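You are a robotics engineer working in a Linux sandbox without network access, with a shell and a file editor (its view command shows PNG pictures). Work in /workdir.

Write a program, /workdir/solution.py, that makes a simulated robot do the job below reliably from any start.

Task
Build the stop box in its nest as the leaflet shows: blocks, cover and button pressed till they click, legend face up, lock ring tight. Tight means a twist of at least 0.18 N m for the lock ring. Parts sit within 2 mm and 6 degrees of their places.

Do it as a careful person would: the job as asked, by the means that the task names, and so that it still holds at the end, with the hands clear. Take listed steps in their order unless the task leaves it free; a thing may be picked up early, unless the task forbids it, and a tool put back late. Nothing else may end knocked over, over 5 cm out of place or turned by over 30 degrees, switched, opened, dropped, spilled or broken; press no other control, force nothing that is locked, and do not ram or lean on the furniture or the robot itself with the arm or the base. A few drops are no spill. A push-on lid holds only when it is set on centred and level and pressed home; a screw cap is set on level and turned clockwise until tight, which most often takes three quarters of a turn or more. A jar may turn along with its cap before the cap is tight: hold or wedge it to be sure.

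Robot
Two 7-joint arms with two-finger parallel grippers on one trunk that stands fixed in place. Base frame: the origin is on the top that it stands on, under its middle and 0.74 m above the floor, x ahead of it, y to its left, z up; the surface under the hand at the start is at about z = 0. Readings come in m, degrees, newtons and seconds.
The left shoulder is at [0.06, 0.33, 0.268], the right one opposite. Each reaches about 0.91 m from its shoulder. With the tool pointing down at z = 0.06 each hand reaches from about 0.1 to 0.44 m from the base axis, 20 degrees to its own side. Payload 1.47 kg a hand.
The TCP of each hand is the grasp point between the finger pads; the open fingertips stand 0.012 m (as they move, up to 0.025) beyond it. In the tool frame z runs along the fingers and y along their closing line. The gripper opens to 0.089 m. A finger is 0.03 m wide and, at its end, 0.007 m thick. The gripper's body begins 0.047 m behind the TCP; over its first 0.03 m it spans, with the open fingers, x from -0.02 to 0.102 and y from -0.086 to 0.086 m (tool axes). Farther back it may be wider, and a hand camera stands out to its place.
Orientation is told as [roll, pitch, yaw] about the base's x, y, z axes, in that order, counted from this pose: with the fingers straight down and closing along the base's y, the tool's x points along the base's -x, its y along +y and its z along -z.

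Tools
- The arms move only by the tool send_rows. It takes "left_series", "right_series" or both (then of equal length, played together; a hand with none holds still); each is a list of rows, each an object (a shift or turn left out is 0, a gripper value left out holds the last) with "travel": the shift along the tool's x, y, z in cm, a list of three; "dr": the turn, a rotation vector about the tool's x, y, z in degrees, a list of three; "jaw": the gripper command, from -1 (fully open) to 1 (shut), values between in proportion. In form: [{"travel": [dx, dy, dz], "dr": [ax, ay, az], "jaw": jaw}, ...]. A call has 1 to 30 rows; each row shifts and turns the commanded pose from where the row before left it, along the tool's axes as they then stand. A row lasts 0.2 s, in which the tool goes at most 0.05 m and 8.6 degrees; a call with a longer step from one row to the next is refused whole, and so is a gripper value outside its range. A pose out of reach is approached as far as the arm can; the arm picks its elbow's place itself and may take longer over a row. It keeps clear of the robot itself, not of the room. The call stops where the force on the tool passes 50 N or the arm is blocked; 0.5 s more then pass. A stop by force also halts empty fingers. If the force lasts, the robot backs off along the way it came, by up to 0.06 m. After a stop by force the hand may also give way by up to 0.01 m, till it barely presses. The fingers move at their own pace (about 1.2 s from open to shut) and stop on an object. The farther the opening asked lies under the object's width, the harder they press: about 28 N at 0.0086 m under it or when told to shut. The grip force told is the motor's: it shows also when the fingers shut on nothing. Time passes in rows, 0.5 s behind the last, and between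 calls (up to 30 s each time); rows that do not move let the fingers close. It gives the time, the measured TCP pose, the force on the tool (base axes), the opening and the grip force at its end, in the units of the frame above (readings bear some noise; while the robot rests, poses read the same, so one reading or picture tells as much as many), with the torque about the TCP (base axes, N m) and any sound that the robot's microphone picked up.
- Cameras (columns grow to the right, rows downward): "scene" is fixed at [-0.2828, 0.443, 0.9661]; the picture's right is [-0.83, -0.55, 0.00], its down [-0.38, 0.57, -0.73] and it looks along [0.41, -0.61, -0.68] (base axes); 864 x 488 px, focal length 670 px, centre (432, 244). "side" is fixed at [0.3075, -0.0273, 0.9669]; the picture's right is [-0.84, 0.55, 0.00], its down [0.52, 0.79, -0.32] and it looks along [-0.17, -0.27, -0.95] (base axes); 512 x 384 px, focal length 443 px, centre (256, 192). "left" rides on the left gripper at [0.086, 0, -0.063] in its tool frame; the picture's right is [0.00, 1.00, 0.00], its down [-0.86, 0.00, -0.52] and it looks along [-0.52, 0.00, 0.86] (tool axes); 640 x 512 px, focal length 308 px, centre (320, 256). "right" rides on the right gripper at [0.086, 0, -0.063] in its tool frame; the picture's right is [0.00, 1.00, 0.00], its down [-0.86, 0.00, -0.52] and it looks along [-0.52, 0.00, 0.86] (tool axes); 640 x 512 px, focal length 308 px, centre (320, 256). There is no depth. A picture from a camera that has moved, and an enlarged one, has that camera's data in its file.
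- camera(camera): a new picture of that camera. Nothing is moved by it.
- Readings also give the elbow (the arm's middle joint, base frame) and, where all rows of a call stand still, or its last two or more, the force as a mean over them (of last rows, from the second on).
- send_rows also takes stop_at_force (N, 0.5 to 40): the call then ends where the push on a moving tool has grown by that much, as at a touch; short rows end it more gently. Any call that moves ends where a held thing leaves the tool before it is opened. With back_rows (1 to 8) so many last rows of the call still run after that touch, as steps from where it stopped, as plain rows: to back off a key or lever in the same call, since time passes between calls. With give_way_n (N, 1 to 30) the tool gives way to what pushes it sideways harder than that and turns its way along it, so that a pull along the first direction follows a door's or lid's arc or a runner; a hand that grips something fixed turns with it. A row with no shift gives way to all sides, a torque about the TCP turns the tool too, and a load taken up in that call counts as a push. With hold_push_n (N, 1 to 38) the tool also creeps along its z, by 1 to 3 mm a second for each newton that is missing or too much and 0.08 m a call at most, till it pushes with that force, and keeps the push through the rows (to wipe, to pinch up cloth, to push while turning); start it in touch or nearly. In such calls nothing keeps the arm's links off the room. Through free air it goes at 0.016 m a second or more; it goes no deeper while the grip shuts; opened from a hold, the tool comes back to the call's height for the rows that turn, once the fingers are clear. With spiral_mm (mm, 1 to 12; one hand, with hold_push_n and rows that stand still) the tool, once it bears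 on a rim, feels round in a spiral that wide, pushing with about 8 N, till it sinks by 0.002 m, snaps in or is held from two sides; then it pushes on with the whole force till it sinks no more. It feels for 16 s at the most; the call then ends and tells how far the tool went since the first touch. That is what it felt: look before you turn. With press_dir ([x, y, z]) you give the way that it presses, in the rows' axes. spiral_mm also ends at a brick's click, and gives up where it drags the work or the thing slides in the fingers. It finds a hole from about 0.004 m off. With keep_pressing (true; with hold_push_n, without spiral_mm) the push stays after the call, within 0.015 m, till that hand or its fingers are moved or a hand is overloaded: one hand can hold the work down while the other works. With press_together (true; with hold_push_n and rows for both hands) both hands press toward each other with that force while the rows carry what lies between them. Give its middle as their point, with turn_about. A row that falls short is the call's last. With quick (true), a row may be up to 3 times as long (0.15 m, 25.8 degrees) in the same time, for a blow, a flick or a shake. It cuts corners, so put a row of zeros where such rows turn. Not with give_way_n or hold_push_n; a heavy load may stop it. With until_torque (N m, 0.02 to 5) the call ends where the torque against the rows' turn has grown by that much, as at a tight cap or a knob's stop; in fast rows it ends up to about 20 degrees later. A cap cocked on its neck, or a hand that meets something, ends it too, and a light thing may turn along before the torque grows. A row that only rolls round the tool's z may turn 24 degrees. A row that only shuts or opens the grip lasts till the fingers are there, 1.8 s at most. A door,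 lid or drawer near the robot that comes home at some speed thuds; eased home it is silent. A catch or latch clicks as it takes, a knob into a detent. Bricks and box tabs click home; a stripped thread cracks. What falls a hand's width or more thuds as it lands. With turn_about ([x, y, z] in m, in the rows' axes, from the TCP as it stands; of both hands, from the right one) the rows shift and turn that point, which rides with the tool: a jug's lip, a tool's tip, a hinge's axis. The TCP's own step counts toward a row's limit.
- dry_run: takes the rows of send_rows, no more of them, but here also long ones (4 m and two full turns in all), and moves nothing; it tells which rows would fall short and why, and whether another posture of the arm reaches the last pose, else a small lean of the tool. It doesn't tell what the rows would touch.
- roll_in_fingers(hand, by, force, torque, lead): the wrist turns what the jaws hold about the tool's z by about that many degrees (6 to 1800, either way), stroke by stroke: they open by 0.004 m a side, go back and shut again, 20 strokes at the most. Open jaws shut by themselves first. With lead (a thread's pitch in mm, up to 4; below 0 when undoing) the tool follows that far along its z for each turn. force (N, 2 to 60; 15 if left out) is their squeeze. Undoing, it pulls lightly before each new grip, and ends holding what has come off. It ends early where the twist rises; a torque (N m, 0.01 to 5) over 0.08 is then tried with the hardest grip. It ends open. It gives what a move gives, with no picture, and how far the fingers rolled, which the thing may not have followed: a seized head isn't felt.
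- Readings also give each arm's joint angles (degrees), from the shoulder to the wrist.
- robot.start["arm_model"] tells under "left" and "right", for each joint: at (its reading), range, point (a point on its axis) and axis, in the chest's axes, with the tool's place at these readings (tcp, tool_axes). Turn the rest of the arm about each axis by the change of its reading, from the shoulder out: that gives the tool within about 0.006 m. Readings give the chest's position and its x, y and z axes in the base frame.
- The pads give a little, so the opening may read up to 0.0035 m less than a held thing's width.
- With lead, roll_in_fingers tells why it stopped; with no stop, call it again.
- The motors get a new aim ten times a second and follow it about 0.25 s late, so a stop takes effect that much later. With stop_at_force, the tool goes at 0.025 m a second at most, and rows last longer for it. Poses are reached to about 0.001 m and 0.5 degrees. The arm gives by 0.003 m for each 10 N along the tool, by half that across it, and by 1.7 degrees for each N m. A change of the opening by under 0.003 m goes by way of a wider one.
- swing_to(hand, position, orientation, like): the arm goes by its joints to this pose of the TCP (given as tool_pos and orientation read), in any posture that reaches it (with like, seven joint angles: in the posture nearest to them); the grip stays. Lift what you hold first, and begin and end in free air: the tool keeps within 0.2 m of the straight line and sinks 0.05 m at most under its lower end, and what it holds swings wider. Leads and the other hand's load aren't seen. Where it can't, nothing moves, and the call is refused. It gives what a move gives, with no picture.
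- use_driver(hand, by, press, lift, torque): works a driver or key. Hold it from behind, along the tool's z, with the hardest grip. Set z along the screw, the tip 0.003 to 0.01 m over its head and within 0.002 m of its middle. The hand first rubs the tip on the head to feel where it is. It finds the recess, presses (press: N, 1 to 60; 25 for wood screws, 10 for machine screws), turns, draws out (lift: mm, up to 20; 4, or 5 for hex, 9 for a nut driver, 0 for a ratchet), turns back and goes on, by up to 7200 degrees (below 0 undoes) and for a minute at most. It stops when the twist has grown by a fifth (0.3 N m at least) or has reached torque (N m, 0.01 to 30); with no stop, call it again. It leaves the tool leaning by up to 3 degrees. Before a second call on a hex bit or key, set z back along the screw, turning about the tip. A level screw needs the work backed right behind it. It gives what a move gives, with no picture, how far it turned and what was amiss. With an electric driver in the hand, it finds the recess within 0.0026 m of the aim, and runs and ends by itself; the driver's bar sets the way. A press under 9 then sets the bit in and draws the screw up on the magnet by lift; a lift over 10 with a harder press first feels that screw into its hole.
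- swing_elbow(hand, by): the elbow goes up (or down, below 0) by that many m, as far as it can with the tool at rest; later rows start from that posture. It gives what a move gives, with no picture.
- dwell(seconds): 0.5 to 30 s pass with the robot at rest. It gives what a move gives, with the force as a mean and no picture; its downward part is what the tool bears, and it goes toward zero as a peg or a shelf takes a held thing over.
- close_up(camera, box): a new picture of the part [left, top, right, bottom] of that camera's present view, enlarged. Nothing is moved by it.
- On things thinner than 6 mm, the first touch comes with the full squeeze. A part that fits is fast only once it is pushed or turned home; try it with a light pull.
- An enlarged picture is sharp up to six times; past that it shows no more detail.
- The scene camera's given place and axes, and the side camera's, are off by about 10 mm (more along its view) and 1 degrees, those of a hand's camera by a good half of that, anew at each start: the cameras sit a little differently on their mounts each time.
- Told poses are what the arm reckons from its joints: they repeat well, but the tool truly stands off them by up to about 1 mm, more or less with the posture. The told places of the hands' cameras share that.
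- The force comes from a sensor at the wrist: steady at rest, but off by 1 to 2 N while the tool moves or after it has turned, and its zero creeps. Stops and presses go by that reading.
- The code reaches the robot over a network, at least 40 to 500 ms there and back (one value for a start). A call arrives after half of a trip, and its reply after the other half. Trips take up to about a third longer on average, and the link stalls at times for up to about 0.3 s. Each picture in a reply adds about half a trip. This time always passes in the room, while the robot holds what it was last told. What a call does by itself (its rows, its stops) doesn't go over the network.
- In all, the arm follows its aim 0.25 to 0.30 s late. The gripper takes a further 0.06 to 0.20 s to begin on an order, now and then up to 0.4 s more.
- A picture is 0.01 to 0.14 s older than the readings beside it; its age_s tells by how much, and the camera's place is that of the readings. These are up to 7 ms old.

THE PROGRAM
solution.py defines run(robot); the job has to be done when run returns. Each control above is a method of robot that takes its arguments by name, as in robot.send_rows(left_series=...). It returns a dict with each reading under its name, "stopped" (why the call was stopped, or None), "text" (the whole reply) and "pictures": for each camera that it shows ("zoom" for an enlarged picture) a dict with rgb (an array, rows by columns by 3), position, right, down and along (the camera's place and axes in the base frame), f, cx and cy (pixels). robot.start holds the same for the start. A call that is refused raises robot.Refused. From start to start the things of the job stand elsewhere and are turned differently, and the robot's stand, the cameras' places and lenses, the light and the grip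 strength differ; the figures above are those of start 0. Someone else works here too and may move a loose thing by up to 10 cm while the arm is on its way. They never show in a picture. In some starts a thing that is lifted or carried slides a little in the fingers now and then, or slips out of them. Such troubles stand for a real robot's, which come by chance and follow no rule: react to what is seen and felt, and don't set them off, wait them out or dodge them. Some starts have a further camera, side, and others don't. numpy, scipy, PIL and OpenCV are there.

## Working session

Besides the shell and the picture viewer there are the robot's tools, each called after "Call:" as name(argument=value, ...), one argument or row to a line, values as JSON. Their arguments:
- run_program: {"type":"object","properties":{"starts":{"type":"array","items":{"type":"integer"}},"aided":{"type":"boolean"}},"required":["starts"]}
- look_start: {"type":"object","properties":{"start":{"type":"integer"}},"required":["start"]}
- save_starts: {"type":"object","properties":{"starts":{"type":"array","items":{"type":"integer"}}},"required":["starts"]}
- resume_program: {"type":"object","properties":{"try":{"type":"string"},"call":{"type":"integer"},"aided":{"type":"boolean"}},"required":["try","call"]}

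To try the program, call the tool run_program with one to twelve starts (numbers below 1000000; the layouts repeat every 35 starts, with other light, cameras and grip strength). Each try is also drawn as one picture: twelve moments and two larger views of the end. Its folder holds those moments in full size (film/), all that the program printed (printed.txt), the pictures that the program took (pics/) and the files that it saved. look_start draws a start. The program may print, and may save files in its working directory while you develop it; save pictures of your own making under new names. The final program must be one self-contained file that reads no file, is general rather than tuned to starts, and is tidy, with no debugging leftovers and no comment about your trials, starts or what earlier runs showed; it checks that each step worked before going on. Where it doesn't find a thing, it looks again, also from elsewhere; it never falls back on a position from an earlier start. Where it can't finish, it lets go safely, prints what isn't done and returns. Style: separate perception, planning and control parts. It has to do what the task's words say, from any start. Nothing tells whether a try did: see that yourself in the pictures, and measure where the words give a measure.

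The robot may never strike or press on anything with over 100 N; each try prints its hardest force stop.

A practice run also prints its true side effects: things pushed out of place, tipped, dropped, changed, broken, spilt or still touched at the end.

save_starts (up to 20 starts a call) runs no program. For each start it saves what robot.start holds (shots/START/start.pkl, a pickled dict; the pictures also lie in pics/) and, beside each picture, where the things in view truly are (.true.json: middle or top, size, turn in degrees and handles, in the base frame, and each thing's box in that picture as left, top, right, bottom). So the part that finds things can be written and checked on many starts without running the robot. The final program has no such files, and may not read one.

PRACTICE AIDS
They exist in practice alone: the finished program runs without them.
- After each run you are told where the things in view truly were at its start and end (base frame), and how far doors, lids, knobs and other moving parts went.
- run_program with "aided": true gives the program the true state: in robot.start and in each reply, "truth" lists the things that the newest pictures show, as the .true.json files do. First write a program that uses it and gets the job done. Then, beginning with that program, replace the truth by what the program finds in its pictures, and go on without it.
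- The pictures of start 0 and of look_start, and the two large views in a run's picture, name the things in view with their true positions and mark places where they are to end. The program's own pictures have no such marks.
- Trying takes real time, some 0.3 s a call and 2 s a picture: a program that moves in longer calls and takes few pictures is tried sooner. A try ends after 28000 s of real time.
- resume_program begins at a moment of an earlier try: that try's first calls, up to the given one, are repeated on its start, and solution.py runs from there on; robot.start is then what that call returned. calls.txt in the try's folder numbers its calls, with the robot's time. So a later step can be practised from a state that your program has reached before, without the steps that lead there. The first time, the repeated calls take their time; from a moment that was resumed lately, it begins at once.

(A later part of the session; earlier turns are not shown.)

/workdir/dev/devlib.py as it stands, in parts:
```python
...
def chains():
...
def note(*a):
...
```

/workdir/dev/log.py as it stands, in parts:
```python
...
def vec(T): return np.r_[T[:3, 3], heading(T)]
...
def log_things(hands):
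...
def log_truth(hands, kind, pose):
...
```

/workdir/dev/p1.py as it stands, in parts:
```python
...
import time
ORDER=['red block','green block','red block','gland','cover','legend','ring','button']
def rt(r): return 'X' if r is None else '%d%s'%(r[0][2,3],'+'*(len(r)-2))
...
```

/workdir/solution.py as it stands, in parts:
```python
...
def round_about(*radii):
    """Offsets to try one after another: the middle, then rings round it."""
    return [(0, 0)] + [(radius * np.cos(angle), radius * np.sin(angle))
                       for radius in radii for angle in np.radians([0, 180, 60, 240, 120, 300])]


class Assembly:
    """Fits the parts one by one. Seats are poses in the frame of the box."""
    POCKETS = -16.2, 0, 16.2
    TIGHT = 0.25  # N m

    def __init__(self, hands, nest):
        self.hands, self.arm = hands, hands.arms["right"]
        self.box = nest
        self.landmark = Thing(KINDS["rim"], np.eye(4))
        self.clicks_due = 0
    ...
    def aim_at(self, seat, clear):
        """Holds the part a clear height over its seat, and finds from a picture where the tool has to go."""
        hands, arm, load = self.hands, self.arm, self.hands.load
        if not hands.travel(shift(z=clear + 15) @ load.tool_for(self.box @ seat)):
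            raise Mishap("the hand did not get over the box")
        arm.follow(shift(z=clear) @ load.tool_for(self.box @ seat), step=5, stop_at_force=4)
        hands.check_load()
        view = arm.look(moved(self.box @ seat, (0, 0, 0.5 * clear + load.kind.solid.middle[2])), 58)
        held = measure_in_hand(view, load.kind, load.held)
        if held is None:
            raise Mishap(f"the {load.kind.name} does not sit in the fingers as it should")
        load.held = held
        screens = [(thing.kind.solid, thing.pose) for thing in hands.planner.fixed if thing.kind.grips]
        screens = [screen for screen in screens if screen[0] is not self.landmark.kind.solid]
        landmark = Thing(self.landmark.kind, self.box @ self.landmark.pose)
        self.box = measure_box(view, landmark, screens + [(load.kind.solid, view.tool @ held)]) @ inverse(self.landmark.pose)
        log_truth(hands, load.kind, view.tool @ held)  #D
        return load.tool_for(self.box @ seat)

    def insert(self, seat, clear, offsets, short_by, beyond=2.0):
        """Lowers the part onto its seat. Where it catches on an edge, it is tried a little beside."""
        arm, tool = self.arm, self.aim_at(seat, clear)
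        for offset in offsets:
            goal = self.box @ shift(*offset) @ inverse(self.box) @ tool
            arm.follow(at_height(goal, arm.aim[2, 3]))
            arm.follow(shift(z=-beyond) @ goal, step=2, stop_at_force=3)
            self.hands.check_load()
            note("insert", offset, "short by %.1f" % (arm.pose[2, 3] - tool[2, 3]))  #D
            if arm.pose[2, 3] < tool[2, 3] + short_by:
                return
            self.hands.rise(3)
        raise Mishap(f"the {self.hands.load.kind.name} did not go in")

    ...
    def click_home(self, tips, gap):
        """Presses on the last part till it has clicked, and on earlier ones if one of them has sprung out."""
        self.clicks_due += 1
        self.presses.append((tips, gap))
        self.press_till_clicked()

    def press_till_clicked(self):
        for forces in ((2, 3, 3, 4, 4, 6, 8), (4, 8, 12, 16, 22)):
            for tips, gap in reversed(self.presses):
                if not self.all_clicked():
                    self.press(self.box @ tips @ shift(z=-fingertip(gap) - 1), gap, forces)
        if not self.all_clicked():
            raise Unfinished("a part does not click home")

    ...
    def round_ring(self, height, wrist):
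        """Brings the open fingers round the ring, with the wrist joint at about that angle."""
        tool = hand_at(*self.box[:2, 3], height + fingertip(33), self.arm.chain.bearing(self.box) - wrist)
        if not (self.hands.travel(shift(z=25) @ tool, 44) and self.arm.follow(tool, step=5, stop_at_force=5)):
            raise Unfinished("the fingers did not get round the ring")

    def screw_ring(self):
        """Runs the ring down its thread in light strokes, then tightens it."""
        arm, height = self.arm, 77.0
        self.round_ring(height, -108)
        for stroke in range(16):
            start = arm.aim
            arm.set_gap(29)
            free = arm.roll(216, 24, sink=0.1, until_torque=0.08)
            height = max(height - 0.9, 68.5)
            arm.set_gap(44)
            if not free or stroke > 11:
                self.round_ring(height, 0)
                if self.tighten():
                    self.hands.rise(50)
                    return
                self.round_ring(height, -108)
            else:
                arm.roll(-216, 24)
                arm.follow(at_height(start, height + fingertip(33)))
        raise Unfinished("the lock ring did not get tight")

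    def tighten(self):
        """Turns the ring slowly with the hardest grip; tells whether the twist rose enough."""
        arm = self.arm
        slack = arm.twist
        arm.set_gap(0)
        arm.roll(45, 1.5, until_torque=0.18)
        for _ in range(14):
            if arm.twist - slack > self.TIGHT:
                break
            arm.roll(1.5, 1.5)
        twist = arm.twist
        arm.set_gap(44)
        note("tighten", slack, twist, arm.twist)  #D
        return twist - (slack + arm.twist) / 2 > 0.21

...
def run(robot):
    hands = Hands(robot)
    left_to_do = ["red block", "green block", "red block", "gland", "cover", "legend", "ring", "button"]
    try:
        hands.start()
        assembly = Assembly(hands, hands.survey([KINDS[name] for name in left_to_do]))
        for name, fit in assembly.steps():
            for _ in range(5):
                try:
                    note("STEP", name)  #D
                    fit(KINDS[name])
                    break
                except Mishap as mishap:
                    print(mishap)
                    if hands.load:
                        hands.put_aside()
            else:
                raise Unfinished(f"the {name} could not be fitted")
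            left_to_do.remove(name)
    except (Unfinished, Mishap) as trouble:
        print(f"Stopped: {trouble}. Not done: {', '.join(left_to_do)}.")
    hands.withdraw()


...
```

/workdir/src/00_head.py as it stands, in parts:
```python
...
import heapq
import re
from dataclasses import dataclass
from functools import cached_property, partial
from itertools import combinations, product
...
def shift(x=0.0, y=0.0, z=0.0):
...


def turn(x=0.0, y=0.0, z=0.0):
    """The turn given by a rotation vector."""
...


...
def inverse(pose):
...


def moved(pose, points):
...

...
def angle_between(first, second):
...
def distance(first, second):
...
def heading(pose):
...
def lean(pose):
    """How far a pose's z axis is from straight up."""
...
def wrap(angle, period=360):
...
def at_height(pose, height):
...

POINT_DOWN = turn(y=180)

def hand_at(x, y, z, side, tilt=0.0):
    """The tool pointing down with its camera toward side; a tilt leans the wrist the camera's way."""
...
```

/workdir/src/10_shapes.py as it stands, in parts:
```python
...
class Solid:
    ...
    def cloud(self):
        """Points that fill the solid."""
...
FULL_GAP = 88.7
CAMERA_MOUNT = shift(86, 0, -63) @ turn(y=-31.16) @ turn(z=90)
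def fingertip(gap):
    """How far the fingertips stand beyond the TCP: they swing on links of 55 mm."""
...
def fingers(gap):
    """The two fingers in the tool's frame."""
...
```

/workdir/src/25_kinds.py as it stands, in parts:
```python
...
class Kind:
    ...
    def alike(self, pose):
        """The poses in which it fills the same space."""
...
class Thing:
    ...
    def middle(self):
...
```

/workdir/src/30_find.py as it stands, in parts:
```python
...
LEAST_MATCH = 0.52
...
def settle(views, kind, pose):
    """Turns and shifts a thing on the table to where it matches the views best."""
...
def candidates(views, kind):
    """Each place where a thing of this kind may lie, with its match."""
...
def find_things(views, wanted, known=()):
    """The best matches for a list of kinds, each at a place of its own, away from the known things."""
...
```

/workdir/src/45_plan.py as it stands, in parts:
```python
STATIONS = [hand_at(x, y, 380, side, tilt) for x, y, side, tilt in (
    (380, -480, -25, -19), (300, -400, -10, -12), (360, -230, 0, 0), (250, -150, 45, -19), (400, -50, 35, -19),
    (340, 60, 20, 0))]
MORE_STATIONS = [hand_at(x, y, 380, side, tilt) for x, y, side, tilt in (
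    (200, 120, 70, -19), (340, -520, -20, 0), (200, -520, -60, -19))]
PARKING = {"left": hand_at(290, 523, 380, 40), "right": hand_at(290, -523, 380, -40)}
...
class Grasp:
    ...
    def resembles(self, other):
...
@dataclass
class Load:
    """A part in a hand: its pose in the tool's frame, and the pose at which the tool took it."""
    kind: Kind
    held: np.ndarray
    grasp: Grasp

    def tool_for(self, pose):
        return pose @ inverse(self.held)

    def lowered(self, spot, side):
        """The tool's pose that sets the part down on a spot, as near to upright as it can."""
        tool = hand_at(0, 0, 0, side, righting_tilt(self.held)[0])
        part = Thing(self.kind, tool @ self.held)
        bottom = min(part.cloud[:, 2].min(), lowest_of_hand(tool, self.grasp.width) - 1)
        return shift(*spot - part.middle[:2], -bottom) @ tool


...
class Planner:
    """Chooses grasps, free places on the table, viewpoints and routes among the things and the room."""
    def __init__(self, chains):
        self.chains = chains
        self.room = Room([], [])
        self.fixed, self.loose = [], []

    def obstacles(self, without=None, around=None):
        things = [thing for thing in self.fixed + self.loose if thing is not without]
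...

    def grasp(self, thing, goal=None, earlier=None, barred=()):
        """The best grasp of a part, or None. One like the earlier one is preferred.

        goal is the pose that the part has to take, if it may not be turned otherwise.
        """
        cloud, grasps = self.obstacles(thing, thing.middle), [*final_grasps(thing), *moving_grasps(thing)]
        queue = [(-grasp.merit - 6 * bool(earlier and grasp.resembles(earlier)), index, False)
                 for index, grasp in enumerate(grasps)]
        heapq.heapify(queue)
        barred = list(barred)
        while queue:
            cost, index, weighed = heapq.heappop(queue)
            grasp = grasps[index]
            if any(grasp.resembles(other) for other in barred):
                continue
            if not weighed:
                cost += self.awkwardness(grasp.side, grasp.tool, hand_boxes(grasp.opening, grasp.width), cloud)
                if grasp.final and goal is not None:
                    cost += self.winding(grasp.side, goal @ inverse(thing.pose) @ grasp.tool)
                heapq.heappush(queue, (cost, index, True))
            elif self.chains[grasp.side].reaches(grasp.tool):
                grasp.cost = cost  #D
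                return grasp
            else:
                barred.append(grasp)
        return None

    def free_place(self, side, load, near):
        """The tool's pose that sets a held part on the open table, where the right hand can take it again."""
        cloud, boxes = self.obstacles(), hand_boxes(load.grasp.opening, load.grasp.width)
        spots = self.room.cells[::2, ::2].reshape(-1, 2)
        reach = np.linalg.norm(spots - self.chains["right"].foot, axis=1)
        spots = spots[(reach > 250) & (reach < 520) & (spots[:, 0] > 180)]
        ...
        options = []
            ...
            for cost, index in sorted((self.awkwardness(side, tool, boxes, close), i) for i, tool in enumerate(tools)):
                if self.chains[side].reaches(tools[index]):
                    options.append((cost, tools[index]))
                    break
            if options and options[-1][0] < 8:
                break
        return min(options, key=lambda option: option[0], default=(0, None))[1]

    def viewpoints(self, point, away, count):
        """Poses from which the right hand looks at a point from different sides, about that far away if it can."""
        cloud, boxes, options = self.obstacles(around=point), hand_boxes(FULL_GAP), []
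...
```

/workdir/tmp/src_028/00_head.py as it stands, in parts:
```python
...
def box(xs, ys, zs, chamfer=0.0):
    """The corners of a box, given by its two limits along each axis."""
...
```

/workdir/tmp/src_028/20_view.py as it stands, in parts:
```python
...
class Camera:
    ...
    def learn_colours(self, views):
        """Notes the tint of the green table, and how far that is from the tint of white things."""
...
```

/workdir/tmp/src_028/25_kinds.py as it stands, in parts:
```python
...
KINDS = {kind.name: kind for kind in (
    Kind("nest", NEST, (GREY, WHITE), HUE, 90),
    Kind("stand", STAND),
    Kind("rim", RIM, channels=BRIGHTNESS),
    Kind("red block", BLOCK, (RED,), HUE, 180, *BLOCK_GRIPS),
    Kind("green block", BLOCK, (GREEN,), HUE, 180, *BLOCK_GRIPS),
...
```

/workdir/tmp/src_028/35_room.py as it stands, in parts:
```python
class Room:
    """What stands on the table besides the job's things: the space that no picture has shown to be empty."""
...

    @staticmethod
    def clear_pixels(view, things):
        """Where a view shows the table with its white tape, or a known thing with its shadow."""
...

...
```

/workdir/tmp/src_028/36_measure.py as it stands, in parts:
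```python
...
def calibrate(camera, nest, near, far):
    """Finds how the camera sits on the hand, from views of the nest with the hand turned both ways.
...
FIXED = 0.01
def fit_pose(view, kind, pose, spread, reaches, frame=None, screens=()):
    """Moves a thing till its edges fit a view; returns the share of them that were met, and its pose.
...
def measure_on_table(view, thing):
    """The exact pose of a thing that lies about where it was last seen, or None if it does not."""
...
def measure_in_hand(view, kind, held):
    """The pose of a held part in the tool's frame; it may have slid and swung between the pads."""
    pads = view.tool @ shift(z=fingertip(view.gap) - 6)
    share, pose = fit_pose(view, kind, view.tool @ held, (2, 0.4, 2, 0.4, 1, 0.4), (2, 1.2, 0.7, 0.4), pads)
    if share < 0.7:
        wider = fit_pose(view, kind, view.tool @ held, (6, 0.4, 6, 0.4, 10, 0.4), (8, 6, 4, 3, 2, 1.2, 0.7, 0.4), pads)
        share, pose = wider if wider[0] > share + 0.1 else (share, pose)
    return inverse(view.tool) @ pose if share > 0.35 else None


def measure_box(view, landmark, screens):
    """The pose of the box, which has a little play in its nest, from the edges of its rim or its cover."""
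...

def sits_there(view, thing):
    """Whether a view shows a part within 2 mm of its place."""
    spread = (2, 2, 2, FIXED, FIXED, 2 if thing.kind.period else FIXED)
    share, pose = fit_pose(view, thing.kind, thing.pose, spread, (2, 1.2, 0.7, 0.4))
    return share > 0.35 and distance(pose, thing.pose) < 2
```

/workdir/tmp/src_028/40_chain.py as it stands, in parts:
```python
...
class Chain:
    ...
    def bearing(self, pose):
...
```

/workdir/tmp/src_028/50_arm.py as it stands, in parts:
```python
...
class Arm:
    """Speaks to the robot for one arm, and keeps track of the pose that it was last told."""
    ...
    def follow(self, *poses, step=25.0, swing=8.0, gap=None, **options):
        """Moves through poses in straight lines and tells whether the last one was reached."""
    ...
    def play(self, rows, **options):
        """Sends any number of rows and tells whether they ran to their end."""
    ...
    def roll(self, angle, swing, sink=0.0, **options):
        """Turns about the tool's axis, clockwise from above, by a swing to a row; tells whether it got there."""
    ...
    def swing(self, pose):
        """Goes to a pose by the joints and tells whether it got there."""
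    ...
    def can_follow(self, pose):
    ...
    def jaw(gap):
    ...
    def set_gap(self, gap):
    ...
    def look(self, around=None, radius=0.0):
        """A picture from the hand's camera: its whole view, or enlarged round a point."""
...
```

```bash
cd /workdir && cat > src/60_hands.py <<'E'
# ======================================================================================
# Control: finding, taking and carrying parts
# ======================================================================================

class Unfinished(Exception):
    """The job cannot go on."""


class Mishap(Exception):
    """A step went wrong in a way that allows another try."""


class Hands:
    """Both arms, what is known of the table, and the part that is being carried."""
    HOVER = 55

    def __init__(self, robot):
        readings = dict(robot.start)
        self.arms = {side: Arm(robot, side, readings) for side in ("right", "left")}
        self.planner = Planner({side: arm.chain for side, arm in self.arms.items()})
        self.arm, self.load = self.arms["right"], None
        self.astray = []  # parts that have to be sought, each where it was last seen

    def start(self):
        for arm in self.arms.values():
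            arm.follow(at_height(arm.aim, max(380, arm.aim[2, 3])), step=40)
        self.arm = self.arms["left"]
        self.use("right")

    def use(self, side):
        """Parks the arm at work if the other one is to take over."""
        if self.arm.side != side:
            if not self.travel(PARKING[self.arm.side]):
                raise Unfinished(f"the {self.arm.side} arm did not get out of the way")
            self.arm = self.arms[side]

    def move(self, *poses, **options):
        there = self.arm.follow(*poses, **options)
        self.check_load()
        return there

    def rise(self, by):
        self.move(shift(z=by) @ self.arm.aim, step=15)

    def travel(self, goal, gap=None):
        """Rises, swings over and comes down to a pose; tells whether it got there."""
        arm = self.arm
        route = self.planner.route(arm.side, arm.aim, goal, max(arm.gap, gap or 0), self.load)
        if route is None:
            note("NO ROUTE", vec(arm.aim), vec(goal))  #D
            return False
        if distance(arm.aim, route[0]) > 3:
            self.move(route[0])
        if gap is not None and abs(arm.gap - gap) > 2:
            arm.set_gap(gap)
        for pose in route[1:]:
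            there = arm.swing(pose)
            self.check_load()
            if not there:
                return False
        return distance(route[-1], goal) < 0.1 or arm.can_follow(goal) and self.move(goal)

    def check_load(self):
        """Notices a part that has slipped out of the fingers."""
        arm, load = self.arm, self.load
        if load and arm.gap < load.width - 4:
            arm.set_gap(0)
            if arm.gap < 2:
                self.astray.append(self.release(load.width + 4))
                note("SLIPPED", load.kind.name)  #D
                raise Mishap(f"the {load.kind.name} slipped out of the fingers")
            load.width, load.upright = arm.gap, False

    def release(self, gap):
        """Opens the fingers and returns the part as they held it."""
        thing = Thing(self.load.kind, self.arm.pose @ self.load.held)
        self.arm.set_gap(gap)
        self.load = None
        return thing

    def views_from(self, stations, around=None, radius=0.0):
        self.use("right")
        return [self.arm.look(around, radius) for station in stations if self.travel(station, FULL_GAP)]

    def survey(self, kinds):
        """Finds the nest and the parts and maps the room; returns the pose of the nest."""
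        camera, planner = self.arm.camera, self.planner
        views = self.views_from(STATIONS)
        camera.learn_colours(views)
        nest = self.find_nest(views)
        if nest is None:
            views += self.views_from(MORE_STATIONS)
            nest = self.find_nest(views)
        if nest is None:
            raise Unfinished("the nest was not found")
        planner.fixed = [Thing(KINDS["nest"], nest)]
        planner.loose = find_things(views, kinds, planner.fixed)
        if len(planner.loose) < len(kinds):
            views += self.views_from(MORE_STATIONS)
            planner.loose = find_things(views, kinds, planner.fixed)
        missing = Counter(kinds) - Counter(thing.kind for thing in planner.loose)
        self.astray = [Thing(kind, nest) for kind in missing.elements()]
        for thing in planner.loose:
            if thing.pose[2, 3] > 10:
                thing.pose = thing.pose @ turn(z=heading(nest))
                planner.fixed.append(Thing(KINDS["stand"], at_height(thing.pose, 0)))
        planner.room = Room(views, planner.fixed + planner.loose)
        log_things(self)  #D
        return nest

    def find_nest(self, views):
        """Looks closely at what seems to be the nest, which also tells how the camera sits on the hand."""
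        arm = self.arm
        self.planner.room = Room(views, [])
        for _, nest in sorted(candidates(views, KINDS["nest"]), key=lambda pair: -pair[0]):
            arm.camera.mount, pose, near = CAMERA_MOUNT, nest.pose, []
            side = arm.chain.bearing(pose) + wrap(heading(pose) - arm.chain.bearing(pose), 90)
            for height, radius, sides in ((200, 85, (side - 90, side + 90)), (62, 70, (side + 90, side - 90))):
                stations = [hand_at(*pose[:2, 3], height, side) for side in sides]
                near += self.views_from(stations, moved(pose, (0, 0, 15)), radius)
                pose, share = calibrate(arm.camera, pose, near, views)
                note("calibrate", share, vec(pose), arm.camera.debug)  #D
                if share < 0.5 or len(near) < 2:
                    break
                self.planner.room = Room(views, [Thing(nest.kind, pose)])
            else:
                arm.camera.calibrated = True
                return pose
        return None

    def find(self, kind):
        """The next loose part of a kind; one that has gone astray comes first."""
        for lost in [thing for thing in self.astray if thing.kind is kind]:
            self.planner.loose.insert(0, self.search(lost))
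            self.astray.remove(lost)
            log_things(self)  #D
        return next(thing for thing in self.planner.loose if thing.kind is kind)

    def lose(self, thing):
        self.planner.loose.remove(thing)
        self.astray.append(thing)

    def search(self, lost):
        """Looks for a part round the place where it was, then all over the table; it may lie any way up."""
        planner, views, tried = self.planner, [], []
        known = planner.fixed + planner.loose
        stations = sorted(STATIONS + MORE_STATIONS, key=lambda station: distance(station, lost.pose))
        for station in planner.viewpoints((*lost.middle[:2], 0), 200, 2) + stations:
            views += self.views_from([station])
            for point in strays(views, lost.kind, known, planner.room):
                if all(np.linalg.norm(point - other) > 20 for other in tried):
                    tried.append(point)
                    close = self.views_from(planner.viewpoints(point, 90, 3), point, lost.kind.solid.radius + 40)
                    thing = locate(close, lost.kind, point, known)
                    if thing:
                        planner.room.forget(thing)
                        return thing
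        raise Unfinished(f"the {lost.kind.name} was not found")

    def inspect(self, thing):
        """Measures a part from above, and tells whether it lies about where it was."""
        arm = self.arm
        if thing.exact:
            return True
        view = arm.look(thing.middle, thing.kind.solid.radius + 22)
        if arm.camera.calibrated:
            pose = measure_on_table(view, thing)
        else:
            arm.camera.learn_colours([arm.look()])
            score, pose = settle([view], thing.kind, thing.pose)
            pose = thing.pose if score > LEAST_MATCH and distance(pose, thing.pose) < 15 else None
        if pose is not None:
            thing.pose = pose
            log_truth(self, thing.kind, pose)  #D
        return pose is not None

    def approach(self, thing, goal):
        """Brings a hand over a part and returns the grasp that suits it as seen from there."""
        grasp = None
        for _ in range(8):
            earlier, grasp = grasp, self.planner.grasp(thing, goal, grasp)
            if grasp is None:
                break
            if earlier and grasp.resembles(earlier):
                return grasp
            note("GRASP", thing.kind.name, grasp.side, vec(thing.pose), "lean %.0f" % lean(thing.pose), "tool", vec(grasp.tool), "tilt %.0f" % (180 - lean(grasp.tool)), grasp.width, grasp.opening, grasp.final, "cost %.0f" % grasp.cost)  #D
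            self.use(grasp.side)
            if not (self.travel(grasp.above(self.HOVER), grasp.opening) and self.arm.can_follow(grasp.tool)):
                self.planner.failed.append(grasp)
                grasp = None
            elif not self.inspect(thing):
                self.lose(thing)
                raise Mishap(f"the {thing.kind.name} is no longer where it was")
        raise Unfinished(f"the {thing.kind.name} is out of reach")

    def pick_up(self, thing, goal=None):
        """Takes a part and lifts it; tells whether it is held in such a way that it can be fitted."""
        grasp = self.approach(thing, goal)
        arm = self.arm
        arm.follow(grasp.above(self.HOVER), gap=grasp.opening)
        if arm.follow(grasp.tool, step=5, stop_at_force=5) or distance(arm.pose, grasp.tool) < 2.5:
            arm.set_gap(0)
            if abs(arm.gap - grasp.width) < 3.2:
                self.planner.loose.remove(thing)
                self.load = Load(thing, grasp, arm.pose, arm.gap)
                self.move(grasp.above(self.HOVER), step=15)
                return grasp.final
            arm.set_gap(grasp.opening)
        arm.follow(grasp.above(self.HOVER), step=15)
        self.planner.failed.append(grasp)
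        self.lose(thing)
        raise Mishap(f"the fingers did not get hold of the {thing.kind.name}")

    def put_aside(self):
        """Sets the carried part down on the open table, or else where it was taken from."""
        arm, load = self.arm, self.load
        for tool in self.planner.places(arm.side, load, arm.aim):
            if self.travel(shift(z=45) @ tool) and arm.can_follow(tool):
                if self.move(shift(z=8) @ tool, step=5, stop_at_force=4):
                    self.move(shift(z=-8) @ tool, step=2, stop_at_force=3)
                thing = self.release(load.grasp.opening)
                note("PUT ASIDE", vec(thing.pose), "lean %.0f" % lean(thing.pose), load.upright)  #D
                if load.upright and lean(thing.pose) < 4 and abs(thing.pose[2, 3]) < 4:
                    self.planner.loose.insert(0, Thing(load.kind, stood(thing.pose)))
                else:
                    self.astray.append(thing)
                self.rise(self.HOVER)
                return
        raise Unfinished(f"there is no place to set the {load.kind.name} down")

    def withdraw(self):
        """Leaves the hands empty and clear of everything."""
        try:
            if self.load:
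                self.put_aside()
        except (Unfinished, Mishap) as trouble:
            print(f"While letting go: {trouble}.")
        self.arm.follow(at_height(self.arm.aim, max(260, self.arm.aim[2, 3])))


E
cat > src/70_job.py <<'E'
# ======================================================================================
# Control: the steps of the leaflet
# ======================================================================================

def round_about(*radii):
    """Offsets to try one after another: the middle, then rings round it."""
    return [(0, 0)] + [(radius * np.cos(angle), radius * np.sin(angle))
                       for radius in radii for angle in np.radians([0, 180, 60, 240, 120, 300])]


@dataclass
class Seat:
    """Where a part goes, in the frame of the box, and how it is brought there."""
    kind: Kind
    pose: np.ndarray
    side: float  # toward which the hand's camera is to stand; None if the part may not be turned for that
    clear: float  # the height over the seat from which the part is aimed
    short_by: float  # a part that stops higher than this over the seat has caught on an edge
    opening: float  # the gap of the fingers as they let go


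class Assembly:
    """Fits the parts one by one."""
    POCKETS = -16.2, 0, 16.2
    TIGHT = 0.25  # N m

    def __init__(self, hands, nest):
        self.hands, self.arm = hands, hands.arms["right"]
        self.box = nest
        self.outward = self.arm.chain.bearing(nest) - heading(nest)
        self.landmark = Thing(KINDS["rim"], np.eye(4))
        self.clicks_due = 0
        self.presses = []

    def steps(self):
        """What fits each of the parts, in their order."""
        return [partial(self.fit_block, pocket=pocket) for pocket in self.POCKETS] + [
            self.fit_gland, self.fit_cover, self.fit_legend, self.fit_ring, self.fit_button]

    def place(self, seat):
        """Brings a part onto its seat, wherever it lies or falls on the way; returns it as it sits."""
        hands = self.hands
        for _ in range(16):
            try:
                if hands.load:
                    hands.put_aside()
                thing = hands.find(seat.kind)
                if is_at(thing, self.box @ seat.pose):
                    hands.planner.loose.remove(thing)
                elif hands.pick_up(thing, self.box @ seat.pose if seat.side is None else None):
                    thing = self.set_in(seat)
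                else:
                    continue
                hands.planner.fixed.append(thing)
                return thing
            except Mishap as mishap:
                print(f"Trying again: {mishap}.")
                note("MISHAP", mishap)  #D
        raise Unfinished(f"the {seat.kind.name} could not be fitted")

    def set_in(self, seat):
        """Puts the carried part on its seat, lets go and sees that it stays there."""
        hands, pose = self.hands, seat.pose
        if seat.side is not None:
            pose = min(seat.kind.alike(pose), key=lambda pose: abs(wrap(heading(hands.load.tool_for(pose)) - seat.side)))
        if not hands.travel(shift(z=seat.clear + 15) @ hands.load.tool_for(self.box @ pose)):
            raise Mishap("the hand did not get over the box")
        if not any(self.insert(seat, pose, round_about(*radii)) for radii in ([0.75], [1.4], [1, 2])):
            raise Mishap(f"the {seat.kind.name} did not go in")
        hands.release(seat.opening)
        hands.rise(seat.clear + 10)
        thing = Thing(seat.kind, self.box @ pose)
        if not self.sees(thing):
            hands.astray.append(thing)
            raise Mishap(f"the {seat.kind.name} is not seen on its seat")
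        return thing

    def sees(self, thing):
        view = self.arm.look(thing.middle, 50)
        log_truth(self.hands, thing.kind, thing.pose)  #D
        return sits_there(view, thing, screens(self.hands.planner.fixed, thing))

    def aim_at(self, pose, clear):
        """Holds the part a clear height over a pose, and finds from a picture where the tool has to go."""
        hands, load = self.hands, self.hands.load
        hands.move(shift(z=clear) @ load.tool_for(self.box @ pose), step=5, stop_at_force=4)
        view = self.arm.look(moved(self.box @ pose, (0, 0, 0.5 * clear + load.kind.solid.middle[2])), 58)
        held = measure_in_hand(view, load.kind, load.held)
        if held is None:
            load.upright = False
            raise Mishap(f"the {load.kind.name} does not sit in the fingers as it should")
        load.held = held
        landmark = Thing(self.landmark.kind, self.box @ self.landmark.pose)
        parts = [thing for thing in hands.planner.fixed if thing.kind.grips] + [Thing(load.kind, view.tool @ held)]
        self.box = measure_box(view, landmark, screens(parts, landmark)) @ inverse(self.landmark.pose)
        log_truth(hands, load.kind, view.tool @ held)  #D
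        return load.tool_for(self.box @ pose)

    def insert(self, seat, pose, offsets):
        """Lowers the part; where it catches on an edge, it is tried a little beside. Tells whether it went in."""
        hands, arm, tool = self.hands, self.arm, self.aim_at(pose, seat.clear)
        for offset in offsets:
            goal = tool @ shift(*offset)
            hands.move(at_height(goal, arm.aim[2, 3]))
            hands.move(shift(z=-3) @ goal, step=2, stop_at_force=3)
            note("insert", offset, "short by %.1f" % (arm.pose[2, 3] - tool[2, 3]))  #D
            if arm.pose[2, 3] < tool[2, 3] + seat.short_by:
                return True
            hands.rise(3)
        hands.move(shift(z=seat.clear) @ goal, step=15)
        return False

    def all_clicked(self):
        return self.arm.sounds.count("snap") - self.arm.sounds.count("pop") >= self.clicks_due

    def click_home(self, tips, gap):
        """Presses on the last part till it has clicked, and on earlier ones if one of them has sprung out."""
        self.clicks_due += 1
        self.presses.append((tips, gap))
        self.press_till_clicked()

    def press_till_clicked(self):
        for forces in ((2, 3, 3, 4, 4, 6, 8), (4, 8, 12, 16, 22)):
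            for tips, gap in reversed(self.presses):
                if not self.all_clicked():
                    self.press(self.box @ tips @ shift(z=-fingertip(gap) - 1), gap, forces)
        if not self.all_clicked():
            raise Unfinished("a part does not click home")

    def press(self, touch, gap, forces):
        hands, arm, above = self.hands, self.arm, shift(z=10) @ touch
        if distance(arm.aim, above) > 70 or angle_between(arm.aim, above) > 15:
            if not hands.travel(shift(z=25) @ touch, gap):
                raise Unfinished("the hand did not get over the box")
        arm.set_gap(gap)
        arm.follow(at_height(above, arm.aim[2, 3]), above, step=10)
        arm.follow(shift(z=4) @ touch, step=3, stop_at_force=2)
        for force in forces:
            arm.follow(shift(z=-12) @ touch, step=1, stop_at_force=force)
            note("press", force, "at %.1f" % (arm.pose[2, 3] - touch[2, 3]))  #D
            if self.all_clicked():
                break
        hands.rise(30)

    def fit_block(self, kind, pocket):
        self.place(Seat(kind, shift(pocket, 0, 10), side=0, clear=48, short_by=3.5, opening=44))
        self.click_home(hand_at(pocket + 7, 0, 51, 0), 14)

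    def fit_gland(self, kind):
        self.place(Seat(kind, shift(32.5, 0, 14.5), side=None, clear=44, short_by=5, opening=38))

    def fit_cover(self, kind):
        self.place(Seat(kind, shift(z=29), side=self.outward, clear=30, short_by=3.5, opening=84))
        self.landmark, self.presses = Thing(kind, shift(z=29)), []
        self.click_home(hand_at(0, 0, 62, self.outward + wrap(45 - self.outward, 90)), 62)

    def fit_legend(self, kind):
        self.place(Seat(kind, shift(z=62), side=None, clear=34, short_by=6, opening=70))

    def fit_ring(self, kind):
        ring = self.place(Seat(kind, shift(z=74), side=self.outward, clear=24, short_by=1.5, opening=44))
        self.screw_ring()
        ring.pose = at_height(ring.pose, 65)
        if not self.sees(ring):
            raise Unfinished("the lock ring is not down on the legend")
        self.press_till_clicked()

    def round_ring(self, height, wrist):
        """Brings the open fingers round the ring, with the wrist joint at about that angle."""
        tool = hand_at(*self.box[:2, 3], height + fingertip(33), self.arm.chain.bearing(self.box) - wrist)
        if not (self.hands.travel(shift(z=25) @ tool, 44) and self.arm.follow(tool, step=5, stop_at_force=5)):
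            raise Unfinished("the fingers did not get round the ring")

    def screw_ring(self):
        """Runs the ring down its thread in light strokes, then tightens it."""
        arm, height = self.arm, 77.0
        self.round_ring(height, -108)
        for stroke in range(16):
            start = arm.aim
            arm.set_gap(29)
            free = arm.roll(216, 24, sink=0.1, until_torque=0.08)
            height = max(height - 0.9, 68.5)
            arm.set_gap(44)
            if not free or stroke > 11:
                self.round_ring(height, 0)
                if self.tighten():
                    self.hands.rise(50)
                    return
                self.round_ring(height, -108)
            else:
                arm.roll(-216, 24)
                arm.follow(at_height(start, height + fingertip(33)))
        raise Unfinished("the lock ring did not get tight")

    def tighten(self):
        """Turns the ring slowly with the hardest grip; tells whether the twist rose enough."""
        arm = self.arm
        slack = arm.twist
        arm.set_gap(0)
        arm.roll(45, 1.5, until_torque=0.18)
        for _ in range(14):
            if arm.twist - slack > self.TIGHT:
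                break
            arm.roll(1.5, 1.5)
        twist = arm.twist
        arm.set_gap(44)
        note("tighten", slack, twist, arm.twist)  #D
        return twist - (slack + arm.twist) / 2 > 0.21

    def fit_button(self, kind):
        button = self.place(Seat(kind, shift(z=84), side=self.outward, clear=20, short_by=2, opening=52))
        self.click_home(hand_at(0, 0, 107, self.outward), 0)
        self.arm.set_gap(FULL_GAP)
        button.pose = at_height(button.pose, 79)
        if not self.sees(button):
            raise Unfinished("the button is not down on its seat")


def run(robot):
    hands = Hands(robot)
    left_to_do = ["red block", "green block", "red block", "gland", "cover", "legend", "ring", "button"]
    try:
        hands.start()
        assembly = Assembly(hands, hands.survey([KINDS[name] for name in left_to_do]))
        for fit in assembly.steps():
            note("STEP", left_to_do[0])  #D
            fit(KINDS[left_to_do[0]])
            del left_to_do[0]
    except Unfinished as trouble:
        print(f"Stopped: {trouble}. Not done: {', '.join(left_to_do)}.")
    hands.withdraw()
E
grep -A30 "STEP button" runs/028_start4/log.txt | cut -c1-170 | tail -18; grep -A70 "STEP button" runs/028_start4/log.txt | cut -c1-170 | tail -32
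```

```text
    440.4 r send_ 4 [ 267.  -262.7   88.7   75.1] F [-0.2  0.5 -0.2] tz -0.01 gap 39.6 27.1 J [-42  -6 176 -53]
    442.1 r send_ 5 [ 267.1 -262.9  200.7   75.1] F [-0.2  0.2 -0.1] tz 0.0 gap 39.6 27.6 J [-54  -4 162 -53]
    443.8 r swing 0 [ 333.3 -364.6  200.2   -0.5] F [-0.6  0.  -0.4] tz 0.0 gap 39.6 27.7 J [-38   0 155  -7]
    445.0 r send_ 2 [ 333.6 -364.3  152.    -0.2] F [-0.3 -0.1 -0.5] tz 0.0 gap 39.6 27.5 J [-34   0 161  -7]
    446.2 r send_ 3 [ 333.3 -364.3  136.6   -0.2] F [ 0.5 -0.1 -0.1] tz 0.01 gap 39.6 27.5 J [-33   0 162  -7]
view 35
fit button [ 0.   -0.34 -0.44  0.09 -0.04  0.01] 1.0
fit cover [ 0.1  -0.04  0.    0.    0.   -0.3 ] 0.74
truth button err [-0.69  0.05  1.14] yaw 131.8 tilt 0 lean 0.1 [0.103, 0.131]
    447.2 r send_ 1 [ 333.7 -364.8  137.8   -0.7] F [ 0.1  0.5 -0.2] tz 0.0 gap 39.6 27.2 J [-32   0 162  -6]
    449.9 r send_ 12 [ 333.2 -364.8  122.    -0.7] F [-0.2 -0.2  0.4] tz 0.0 gap 39.6 27.3 J [-30   0 164  -6] stopped in row 10 (right hand): the force on the tool chang
insert (0, 0) short by 7.5
    450.7 r send_ 1 [ 333.1 -364.6  124.9   -0.7] F [ 0.6 -0.3 -0.2] tz 0.0 gap 39.6 27.3 J [-31   0 164  -6]
    451.6 r send_ 1 [ 333.5 -366.1  124.6   -0.7] F [ 0.2 -0.3 -0.5] tz 0.0 gap 39.6 27.4 J [-31   0 163  -7]
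    453.0 r send_ 6 [ 333.4 -365.2  122.    -0.7] F [-0.3  0.3  0.7] tz 0.0 gap 39.6 27.8 J [-30   0 164  -6] stopped in row 4 (right hand): the force on the tool changed
insert (np.float64(0.7), np.float64(0.0)) short by 7.5
    453.9 r send_ 1 [ 332.9 -365.3  124.8   -0.7] F [ 0.2  0.2 -0.5] tz 0.0 gap 39.6 28.0 J [-31   0 164  -6]
    454.7 r send_ 1 [ 333.  -365.3  124.7   -0.7] F [ 0.1  0.1 -0.5] tz 0.0 gap 39.6 27.4 J [-31   0 164  -6]
insert (np.float64(-0.7), np.float64(8.572527594031472e-17)) short by 6.8
    457.0 r send_ 1 [ 332.8 -364.7  124.3   -0.7] F [-0.2  0.   0. ] tz 0.0 gap 39.6 27.5 J [-31   0 164  -6]
    457.9 r send_ 1 [ 333.6 -365.3  124.1   -0.2] F [ 0.  -0.4  0.2] tz 0.0 gap 39.6 27.4 J [-30   0 163  -6]
    459.2 r send_ 5 [ 334.  -365.3  122.2   -0.2] F [0.  0.2 0.4] tz 0.0 gap 39.6 27.3 J [-30   0 163  -6] stopped in row 3 (right hand): the force on the tool changed by
insert (np.float64(0.35000000000000003), np.float64(0.606217782649107)) short by 7.7
    460.0 r send_ 1 [ 333.7 -365.3  125.1   -0.2] F [-0.1  0.1 -0.3] tz 0.0 gap 39.6 27.7 J [-30   0 163  -6]
    460.9 r send_ 1 [ 332.9 -364.6  125.2   -0.7] F [ 0.1  0.1 -0.3] tz 0.0 gap 39.6 27.3 J [-31   0 164  -6]
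    462.3 r send_ 6 [ 332.8 -364.3  121.7   -0.7] F [-1.  -0.8  0.4] tz 0.0 gap 39.6 28.1 J [-31   0 164  -6] stopped in row 4 (right hand): the force on the tool changed
insert (np.float64(-0.3500000000000003), np.float64(-0.6062177826491069)) short by 7.2
    463.2 r send_ 1 [ 332.6 -364.3  124.7   -0.7] F [ 0.   0.2 -0.3] tz 0.0 gap 39.6 27.6 J [-31   0 164  -6]
    464.0 r send_ 1 [ 333.6 -365.2  124.5   -0.7] F [-0.2  0.1 -0.2] tz 0.0 gap 39.6 27.8 J [-31   0 163  -6]
    465.5 r send_ 6 [ 333.5 -364.8  122.    -0.7] F [-0.2 -0.2  0.5] tz 0.01 gap 39.6 27.1 J [-30   0 164  -6] stopped in row 4 (right hand): the force on the tool change
insert (np.float64(-0.3499999999999998), np.float64(0.6062177826491071)) short by 7.5
    466.3 r send_ 1 [ 333.2 -364.7  124.8   -0.7] F [-0.1  0.  -0.4] tz 0.0 gap 39.6 27.5 J [-31   0 163  -6]
    467.2 r send_ 1 [ 332.9 -365.7  124.7   -0.7] F [ 0.1  0.4 -0.4] tz 0.0 gap 39.6 28.3 J [-31   0 164  -6]
    469.0 r send_ 6 [ 332.8 -365.4  114.4   -0.7] F [-0.4 -0.2  0. ] tz 0.0 gap 39.6 27.6 J [-29   0 164  -6]
insert (np.float64(0.35000000000000003), np.float64(-0.606217782649107)) short by -0.1
    470.3 r send_ 1 [ 332.8 -365.4  114.5   -0.7] F [-0.5 -0.1  0.1] tz 0.0 gap 52.4 0.1 J [-29   0 164  -6]
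    471.3 r send_ 2 [ 332.1 -365.1  144.4   -0.7] F [-0.1 -0.1  0.3] tz -0.01 gap 52.4 0.0 J [-34   0 162  -6]
    472.9 r send_ 1 [ 332.2 -365.2  144.3   -0.7] F [-0.1  0.   0.1] tz 0.0 gap 0.0 21.0 J [-34   0 162  -6]
    474.0 r send_ 2 [ 333.2 -364.3  135.5   -0.7] F [-0.7 -0.1  0.1] tz 0.0 gap 0.0 21.5 J [-32   0 162  -6]
    475.9 r send_ 17 [ 333.2 -364.3  131.7   -0.7] F [-0.2  0.   0.7] tz 0.0 gap 0.0 22.2 J [-32   0 163  -6] stopped in row 6 (right hand): the force on the tool changed
press 2 at 0.5
    477.0 r send_ 13 [ 333.3 -364.3  131.8   -0.7] F [-0.4  0.2  0.7] tz 0.0 gap 0.0 22.2 J [-32   0 163  -6] heard: snap stopped in row 3 (right hand): the force on the 
press 3 at 0.6
    478.1 r send_ 2 [ 333.2 -364.3  161.4   -0.7] F [-0.1  0.3  0. ] tz 0.0 gap 0.0 21.6 J [-36   0 160  -6]
view 36
truth button err [-0.78  0.4  -1.  ] yaw 131.4 tilt 0 lean 0.0 [0.079, 0.107]
fit button [ 0.35 -0.27  2.26 -0.    0.    0.  ] 0.99
NOT SEATED button
    479.8 r send_ 4 [ 333.2 -364.7  260.    -0.7] F [ 0.  -0.2  0.4] tz 0.0 gap 0.0 21.2 J [-41   0 146  -6]
real time 422
```

```bash
cd /workdir && python3 - <<'E'
def sub(p,*pairs):
    s=open(p).read()
    for a,b in zip(pairs[::2],pairs[1::2]):
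        assert s.count(a)==1,(p,a,s.count(a))
        s=s.replace(a,b)
    open(p,'w').write(s)
open('dev/sub.py','w').write('''def sub(p,*pairs):
    p='/workdir/'+p; s=open(p).read()
    for a,b in zip(pairs[::2],pairs[1::2]):
        assert s.count(a)==1,(p,a,s.count(a))
        s=s.replace(a,b)
    open(p,'w').write(s)
''')
sub('src/00_head.py','import re\n','import re\nfrom collections import Counter\n',
'''POINT_DOWN = turn''','''def stood(pose):
    """The nearest pose that stands upright on the table."""
    return shift(*pose[:2, 3]) @ turn(z=heading(pose))


POINT_DOWN = turn''')
sub('src/70_job.py',
'''    opening: float  # the gap of the fingers as they let go
''','''    opening: float  # the gap of the fingers as they let go
    lowest: float = -2  # the height over the seat down to which the hand feels for it
''',
'hands.move(shift(z=-3) @ goal, step=2','hands.move(shift(z=seat.lowest) @ goal, step=2',
'short_by=1.5, opening=44))','short_by=1.5, opening=44, lowest=-4))',
'shift(z=84), side=self.outward, clear=20, short_by=2, opening=52))','shift(z=79), side=self.outward, clear=25, short_by=6, opening=52, lowest=3))',
'''        button.pose = at_height(button.pose, 79)
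''','',
'''        arm.follow(at_height(above, arm.aim[2, 3]), above, step=10)
        arm.follow(shift(z=4) @ touch, step=3, stop_at_force=2)
''','''        arm.follow(at_height(above, arm.aim[2, 3]), above, step=10)
''',
'self.hands, self.arm, shift(z=10) @ touch','self.hands, self.arm, shift(z=6) @ touch')
sub('src/45_plan.py',
'''@dataclass
class Load:
    """A part in a hand: its pose in the tool's frame, and the pose at which the tool took it."""
    kind: Kind
    held: np.ndarray
    grasp: Grasp

''','''class Load:
    """A part in a hand. held is its pose in the tool's frame; the fingers centre it as they close."""

    def __init__(self, thing, grasp, tool, width):
        self.kind, self.grasp, self.width = thing.kind, grasp, width
        self.held = shift(*moved(inverse(tool), grasp.tool[:3, 3]) * (1, 0, 1)) @ inverse(grasp.tool) @ thing.pose
        self.upright = lean(thing.pose) < 4

''',
'''        self.fixed, self.loose = [], []
''','''        self.fixed, self.loose = [], []
        self.failed = []  # grasps that came to nothing
''',
'def grasp(self, thing, goal=None, earlier=None, barred=()):','def grasp(self, thing, goal=None, earlier=None):',
'''        queue = [(-grasp.merit - 6 * bool(earlier and grasp.resembles(earlier)), index, False)
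                 for index, grasp in enumerate(grasps)]
        heapq.heapify(queue)
        barred = list(barred)
''','''        queue = [(-grasp.merit - 6 * bool(earlier and grasp.resembles(earlier)), index, False)
                 for index, grasp in enumerate(grasps)]
        heapq.heapify(queue)
        barred = []
''',
'''                if grasp.final and goal is not None:
''','''                cost += 40 * sum(grasp.resembles(other) for other in self.failed)
                if grasp.final and goal is not None:
''',
'''    def free_place(self, side, load, near):
        """The tool's pose that sets a held part on the open table, where the right hand can take it again."""
''','''    def places(self, side, load, near):
        """Poses of the tool that set a held part down where the right hand can take it again, the best first."""
''',
'''                if self.chains[side].reaches(tools[index]):
                    options.append((cost, tools[index]))
                    break
            if options and options[-1][0] < 8:
                break
        return min(options, key=lambda option: option[0], default=(0, None))[1]
''','''                if self.chains[side].reaches(tools[index]):
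                    if cost < 8:
                        yield tools[index]
                    else:
                        options.append((cost, tools[index]))
                    break
        yield from (tool for _, tool in sorted(options, key=lambda option: option[0])[:3])
        yield load.grasp.tool
''')
sub('src/36_measure.py',
'''def sits_there(view, thing):
    """Whether a view shows a part within 2 mm of its place."""
    spread = (2, 2, 2, FIXED, FIXED, 2 if thing.kind.period else FIXED)
    share, pose = fit_pose(view, thing.kind, thing.pose, spread, (2, 1.2, 0.7, 0.4))
    return share > 0.35 and distance(pose, thing.pose) < 2

''','''def screens(things, but):
    """The solids that may hide a thing."""
    return [(thing.kind.solid, thing.pose) for thing in things
            if thing.kind is not but.kind or distance(thing.pose, but.pose) > 8]


def is_at(thing, pose):
    """Whether a part is at a place, as nearly as pictures tell."""
    offset, period = inverse(pose) @ thing.pose, thing.kind.period
    return np.hypot(*offset[:2, 3]) < 2.5 and abs(offset[2, 3]) < 5 and lean(offset) < 6 \\
        and not (period and abs(wrap(heading(offset), period)) > 6)


def sits_there(view, thing, screens):
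    """Whether a view shows a part at its place."""
    spread = (1.5, 1.5, 2, FIXED, FIXED, 2 if thing.kind.period else FIXED)
    share, pose = fit_pose(view, thing.kind, thing.pose, spread, (2, 1.2, 0.7, 0.4), screens=screens)
    return share > 0.45 and is_at(Thing(thing.kind, pose), thing.pose)

''',
'''    share, pose = fit_pose(view, kind, view.tool @ held, (2, 0.4, 2, 0.4, 1, 0.4), (2, 1.2, 0.7, 0.4), pads)
    if share < 0.7:
        wider = fit_pose(view, kind, view.tool @ held, (6, 0.4, 6, 0.4, 10, 0.4), (8, 6, 4, 3, 2, 1.2, 0.7, 0.4), pads)
        share, pose = wider if wider[0] > share + 0.1 else (share, pose)
''','''    share, pose = 0, None
    for slide, swing, reaches in ((0.5, 0.25, (1.5,)), (2, 1, (3, 2)), (6, 10, (8, 6, 4, 3, 2))):
        if share < 0.85:
            fit = fit_pose(view, kind, view.tool @ held, (slide, 0.3, slide, 0.25, swing, 0.25), (*reaches, 1.2, 0.7, 0.4), pads)
            share, pose = fit if fit[0] > share + 0.1 else (share, pose)
''')
sub('src/35_room.py','''    @staticmethod
    def clear_pixels''','''    def height_at(self, point):
        cell = np.round((point[:2] - self.cells[0, 0]) / self.CELL).astype(int)
        return self.heights[tuple(np.clip(cell, 0, np.subtract(self.heights.shape, 1)))]

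    def forget(self, thing):
        """Clears the bump that a part left in the map while it was not known."""
        if self.height_at(thing.middle) > 0:
            reach = thing.kind.solid.radius + 15
            self.cloud = self.cloud[np.linalg.norm((self.cloud - thing.middle) * (1, 1, 0.4), axis=1) > reach]

    @staticmethod
    def clear_pixels''')
E
cat > dev/t_drop.py <<'E'


def run(robot):
    try: _drops(robot)
    except Exception: note(traceback.format_exc()); raise

def _drops(robot):
    hands = Hands(robot); hands.start()
    names = ["red block", "green block", "red block", "gland", "cover", "legend", "ring", "button"]
    nest = hands.survey([KINDS[n] for n in names]); P = hands.planner; arm = hands.arm
    rng = np.random.default_rng(int(abs(robot.start["pictures"]["right"]["f"] * 1000)))
    KEY = {"red block": "red contact", "green block": "green contact", "cover": "box cover", "ring": "lock ring"}
    over_box = rng.choice(8, 2, replace=False); records = []
    for i in rng.permutation(8):
        kind = KINDS[names[i]]
        things = [t for t in P.loose if t.kind is kind and not t.exact]
        if not things: continue
        try:
            hands.pick_up(things[0])
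            tool = next(P.places("right", hands.load, arm.aim))
            if i in over_box: tool = hand_at(*(nest[:2, 3] + rng.uniform(-25, 25, 2)), 0, arm.chain.bearing(nest) + rng.uniform(-60, 60))
            tool = at_height(tool, rng.choice([110, 150, 200]))
            hands.travel(tool)
        except (Mishap, Unfinished) as e:
            note("skip", e); arm.set_gap(88); hands.load = None; continue
        way = rng.uniform(-12, 12, 2) * (i not in over_box)
        rows = arm.rows([shift(*way * 2) @ arm.aim @ turn(*rng.uniform(-1, 1, 3) * (14, 14, 20))], 8, 5)
        rows[0]["jaw"] = arm.jaw(hands.load.width + 8)
        lost = Thing(kind, arm.pose @ hands.load.held); hands.load = None
        arm.play(rows); arm.set_gap(88)
        first = len(VIEWS); seen = []
        def truth():
            ts = [t for t in arm.readings.get("truth") or [] if KEY.get(kind.name, kind.name) in t["name"]]
            return [t for t in ts if all(np.linalg.norm(np.multiply(t["centre"], 1000) - o.middle) > 12 for o in P.loose if o.kind is kind)]
        for st in P.viewpoints((*lost.middle[:2], 0), 200, 2) + sorted(STATIONS, key=lambda s: distance(s, lost.pose)):
            if hands.views_from([st]): seen = truth() or seen
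            if seen and len(VIEWS) - first >= 2: break
        wide = list(range(first, len(VIEWS))); first = len(VIEWS)
        if not seen: note("NOT SEEN", kind.name); continue
        c = np.multiply(seen[0]["centre"], 1000); point = c + rng.uniform(-4, 4, 3)
        hands.views_from(P.viewpoints(point, 90, 3), point, kind.solid.radius + 40)
        records.append(dict(name=kind.name, wide=wide, close=list(range(first, len(VIEWS))), point=point, truth=(truth() or seen)[0], lost=lost.pose,
                            fixed=[(t.kind.name, t.pose) for t in P.fixed], loose=[(t.kind.name, t.pose) for t in P.loose if not t.exact], heights=P.room.heights))
        pickle.dump(records, open("drops.pkl", "wb"))
        note("DROP", kind.name, "from", lost.middle, seen[0], len(wide), len(VIEWS) - first)
        P.loose.append(Thing(kind, shift(*c - kind.solid.middle), True))
    hands.withdraw()
E
dev/build.sh dev/t_drop.py
```

```text
(no output)
```

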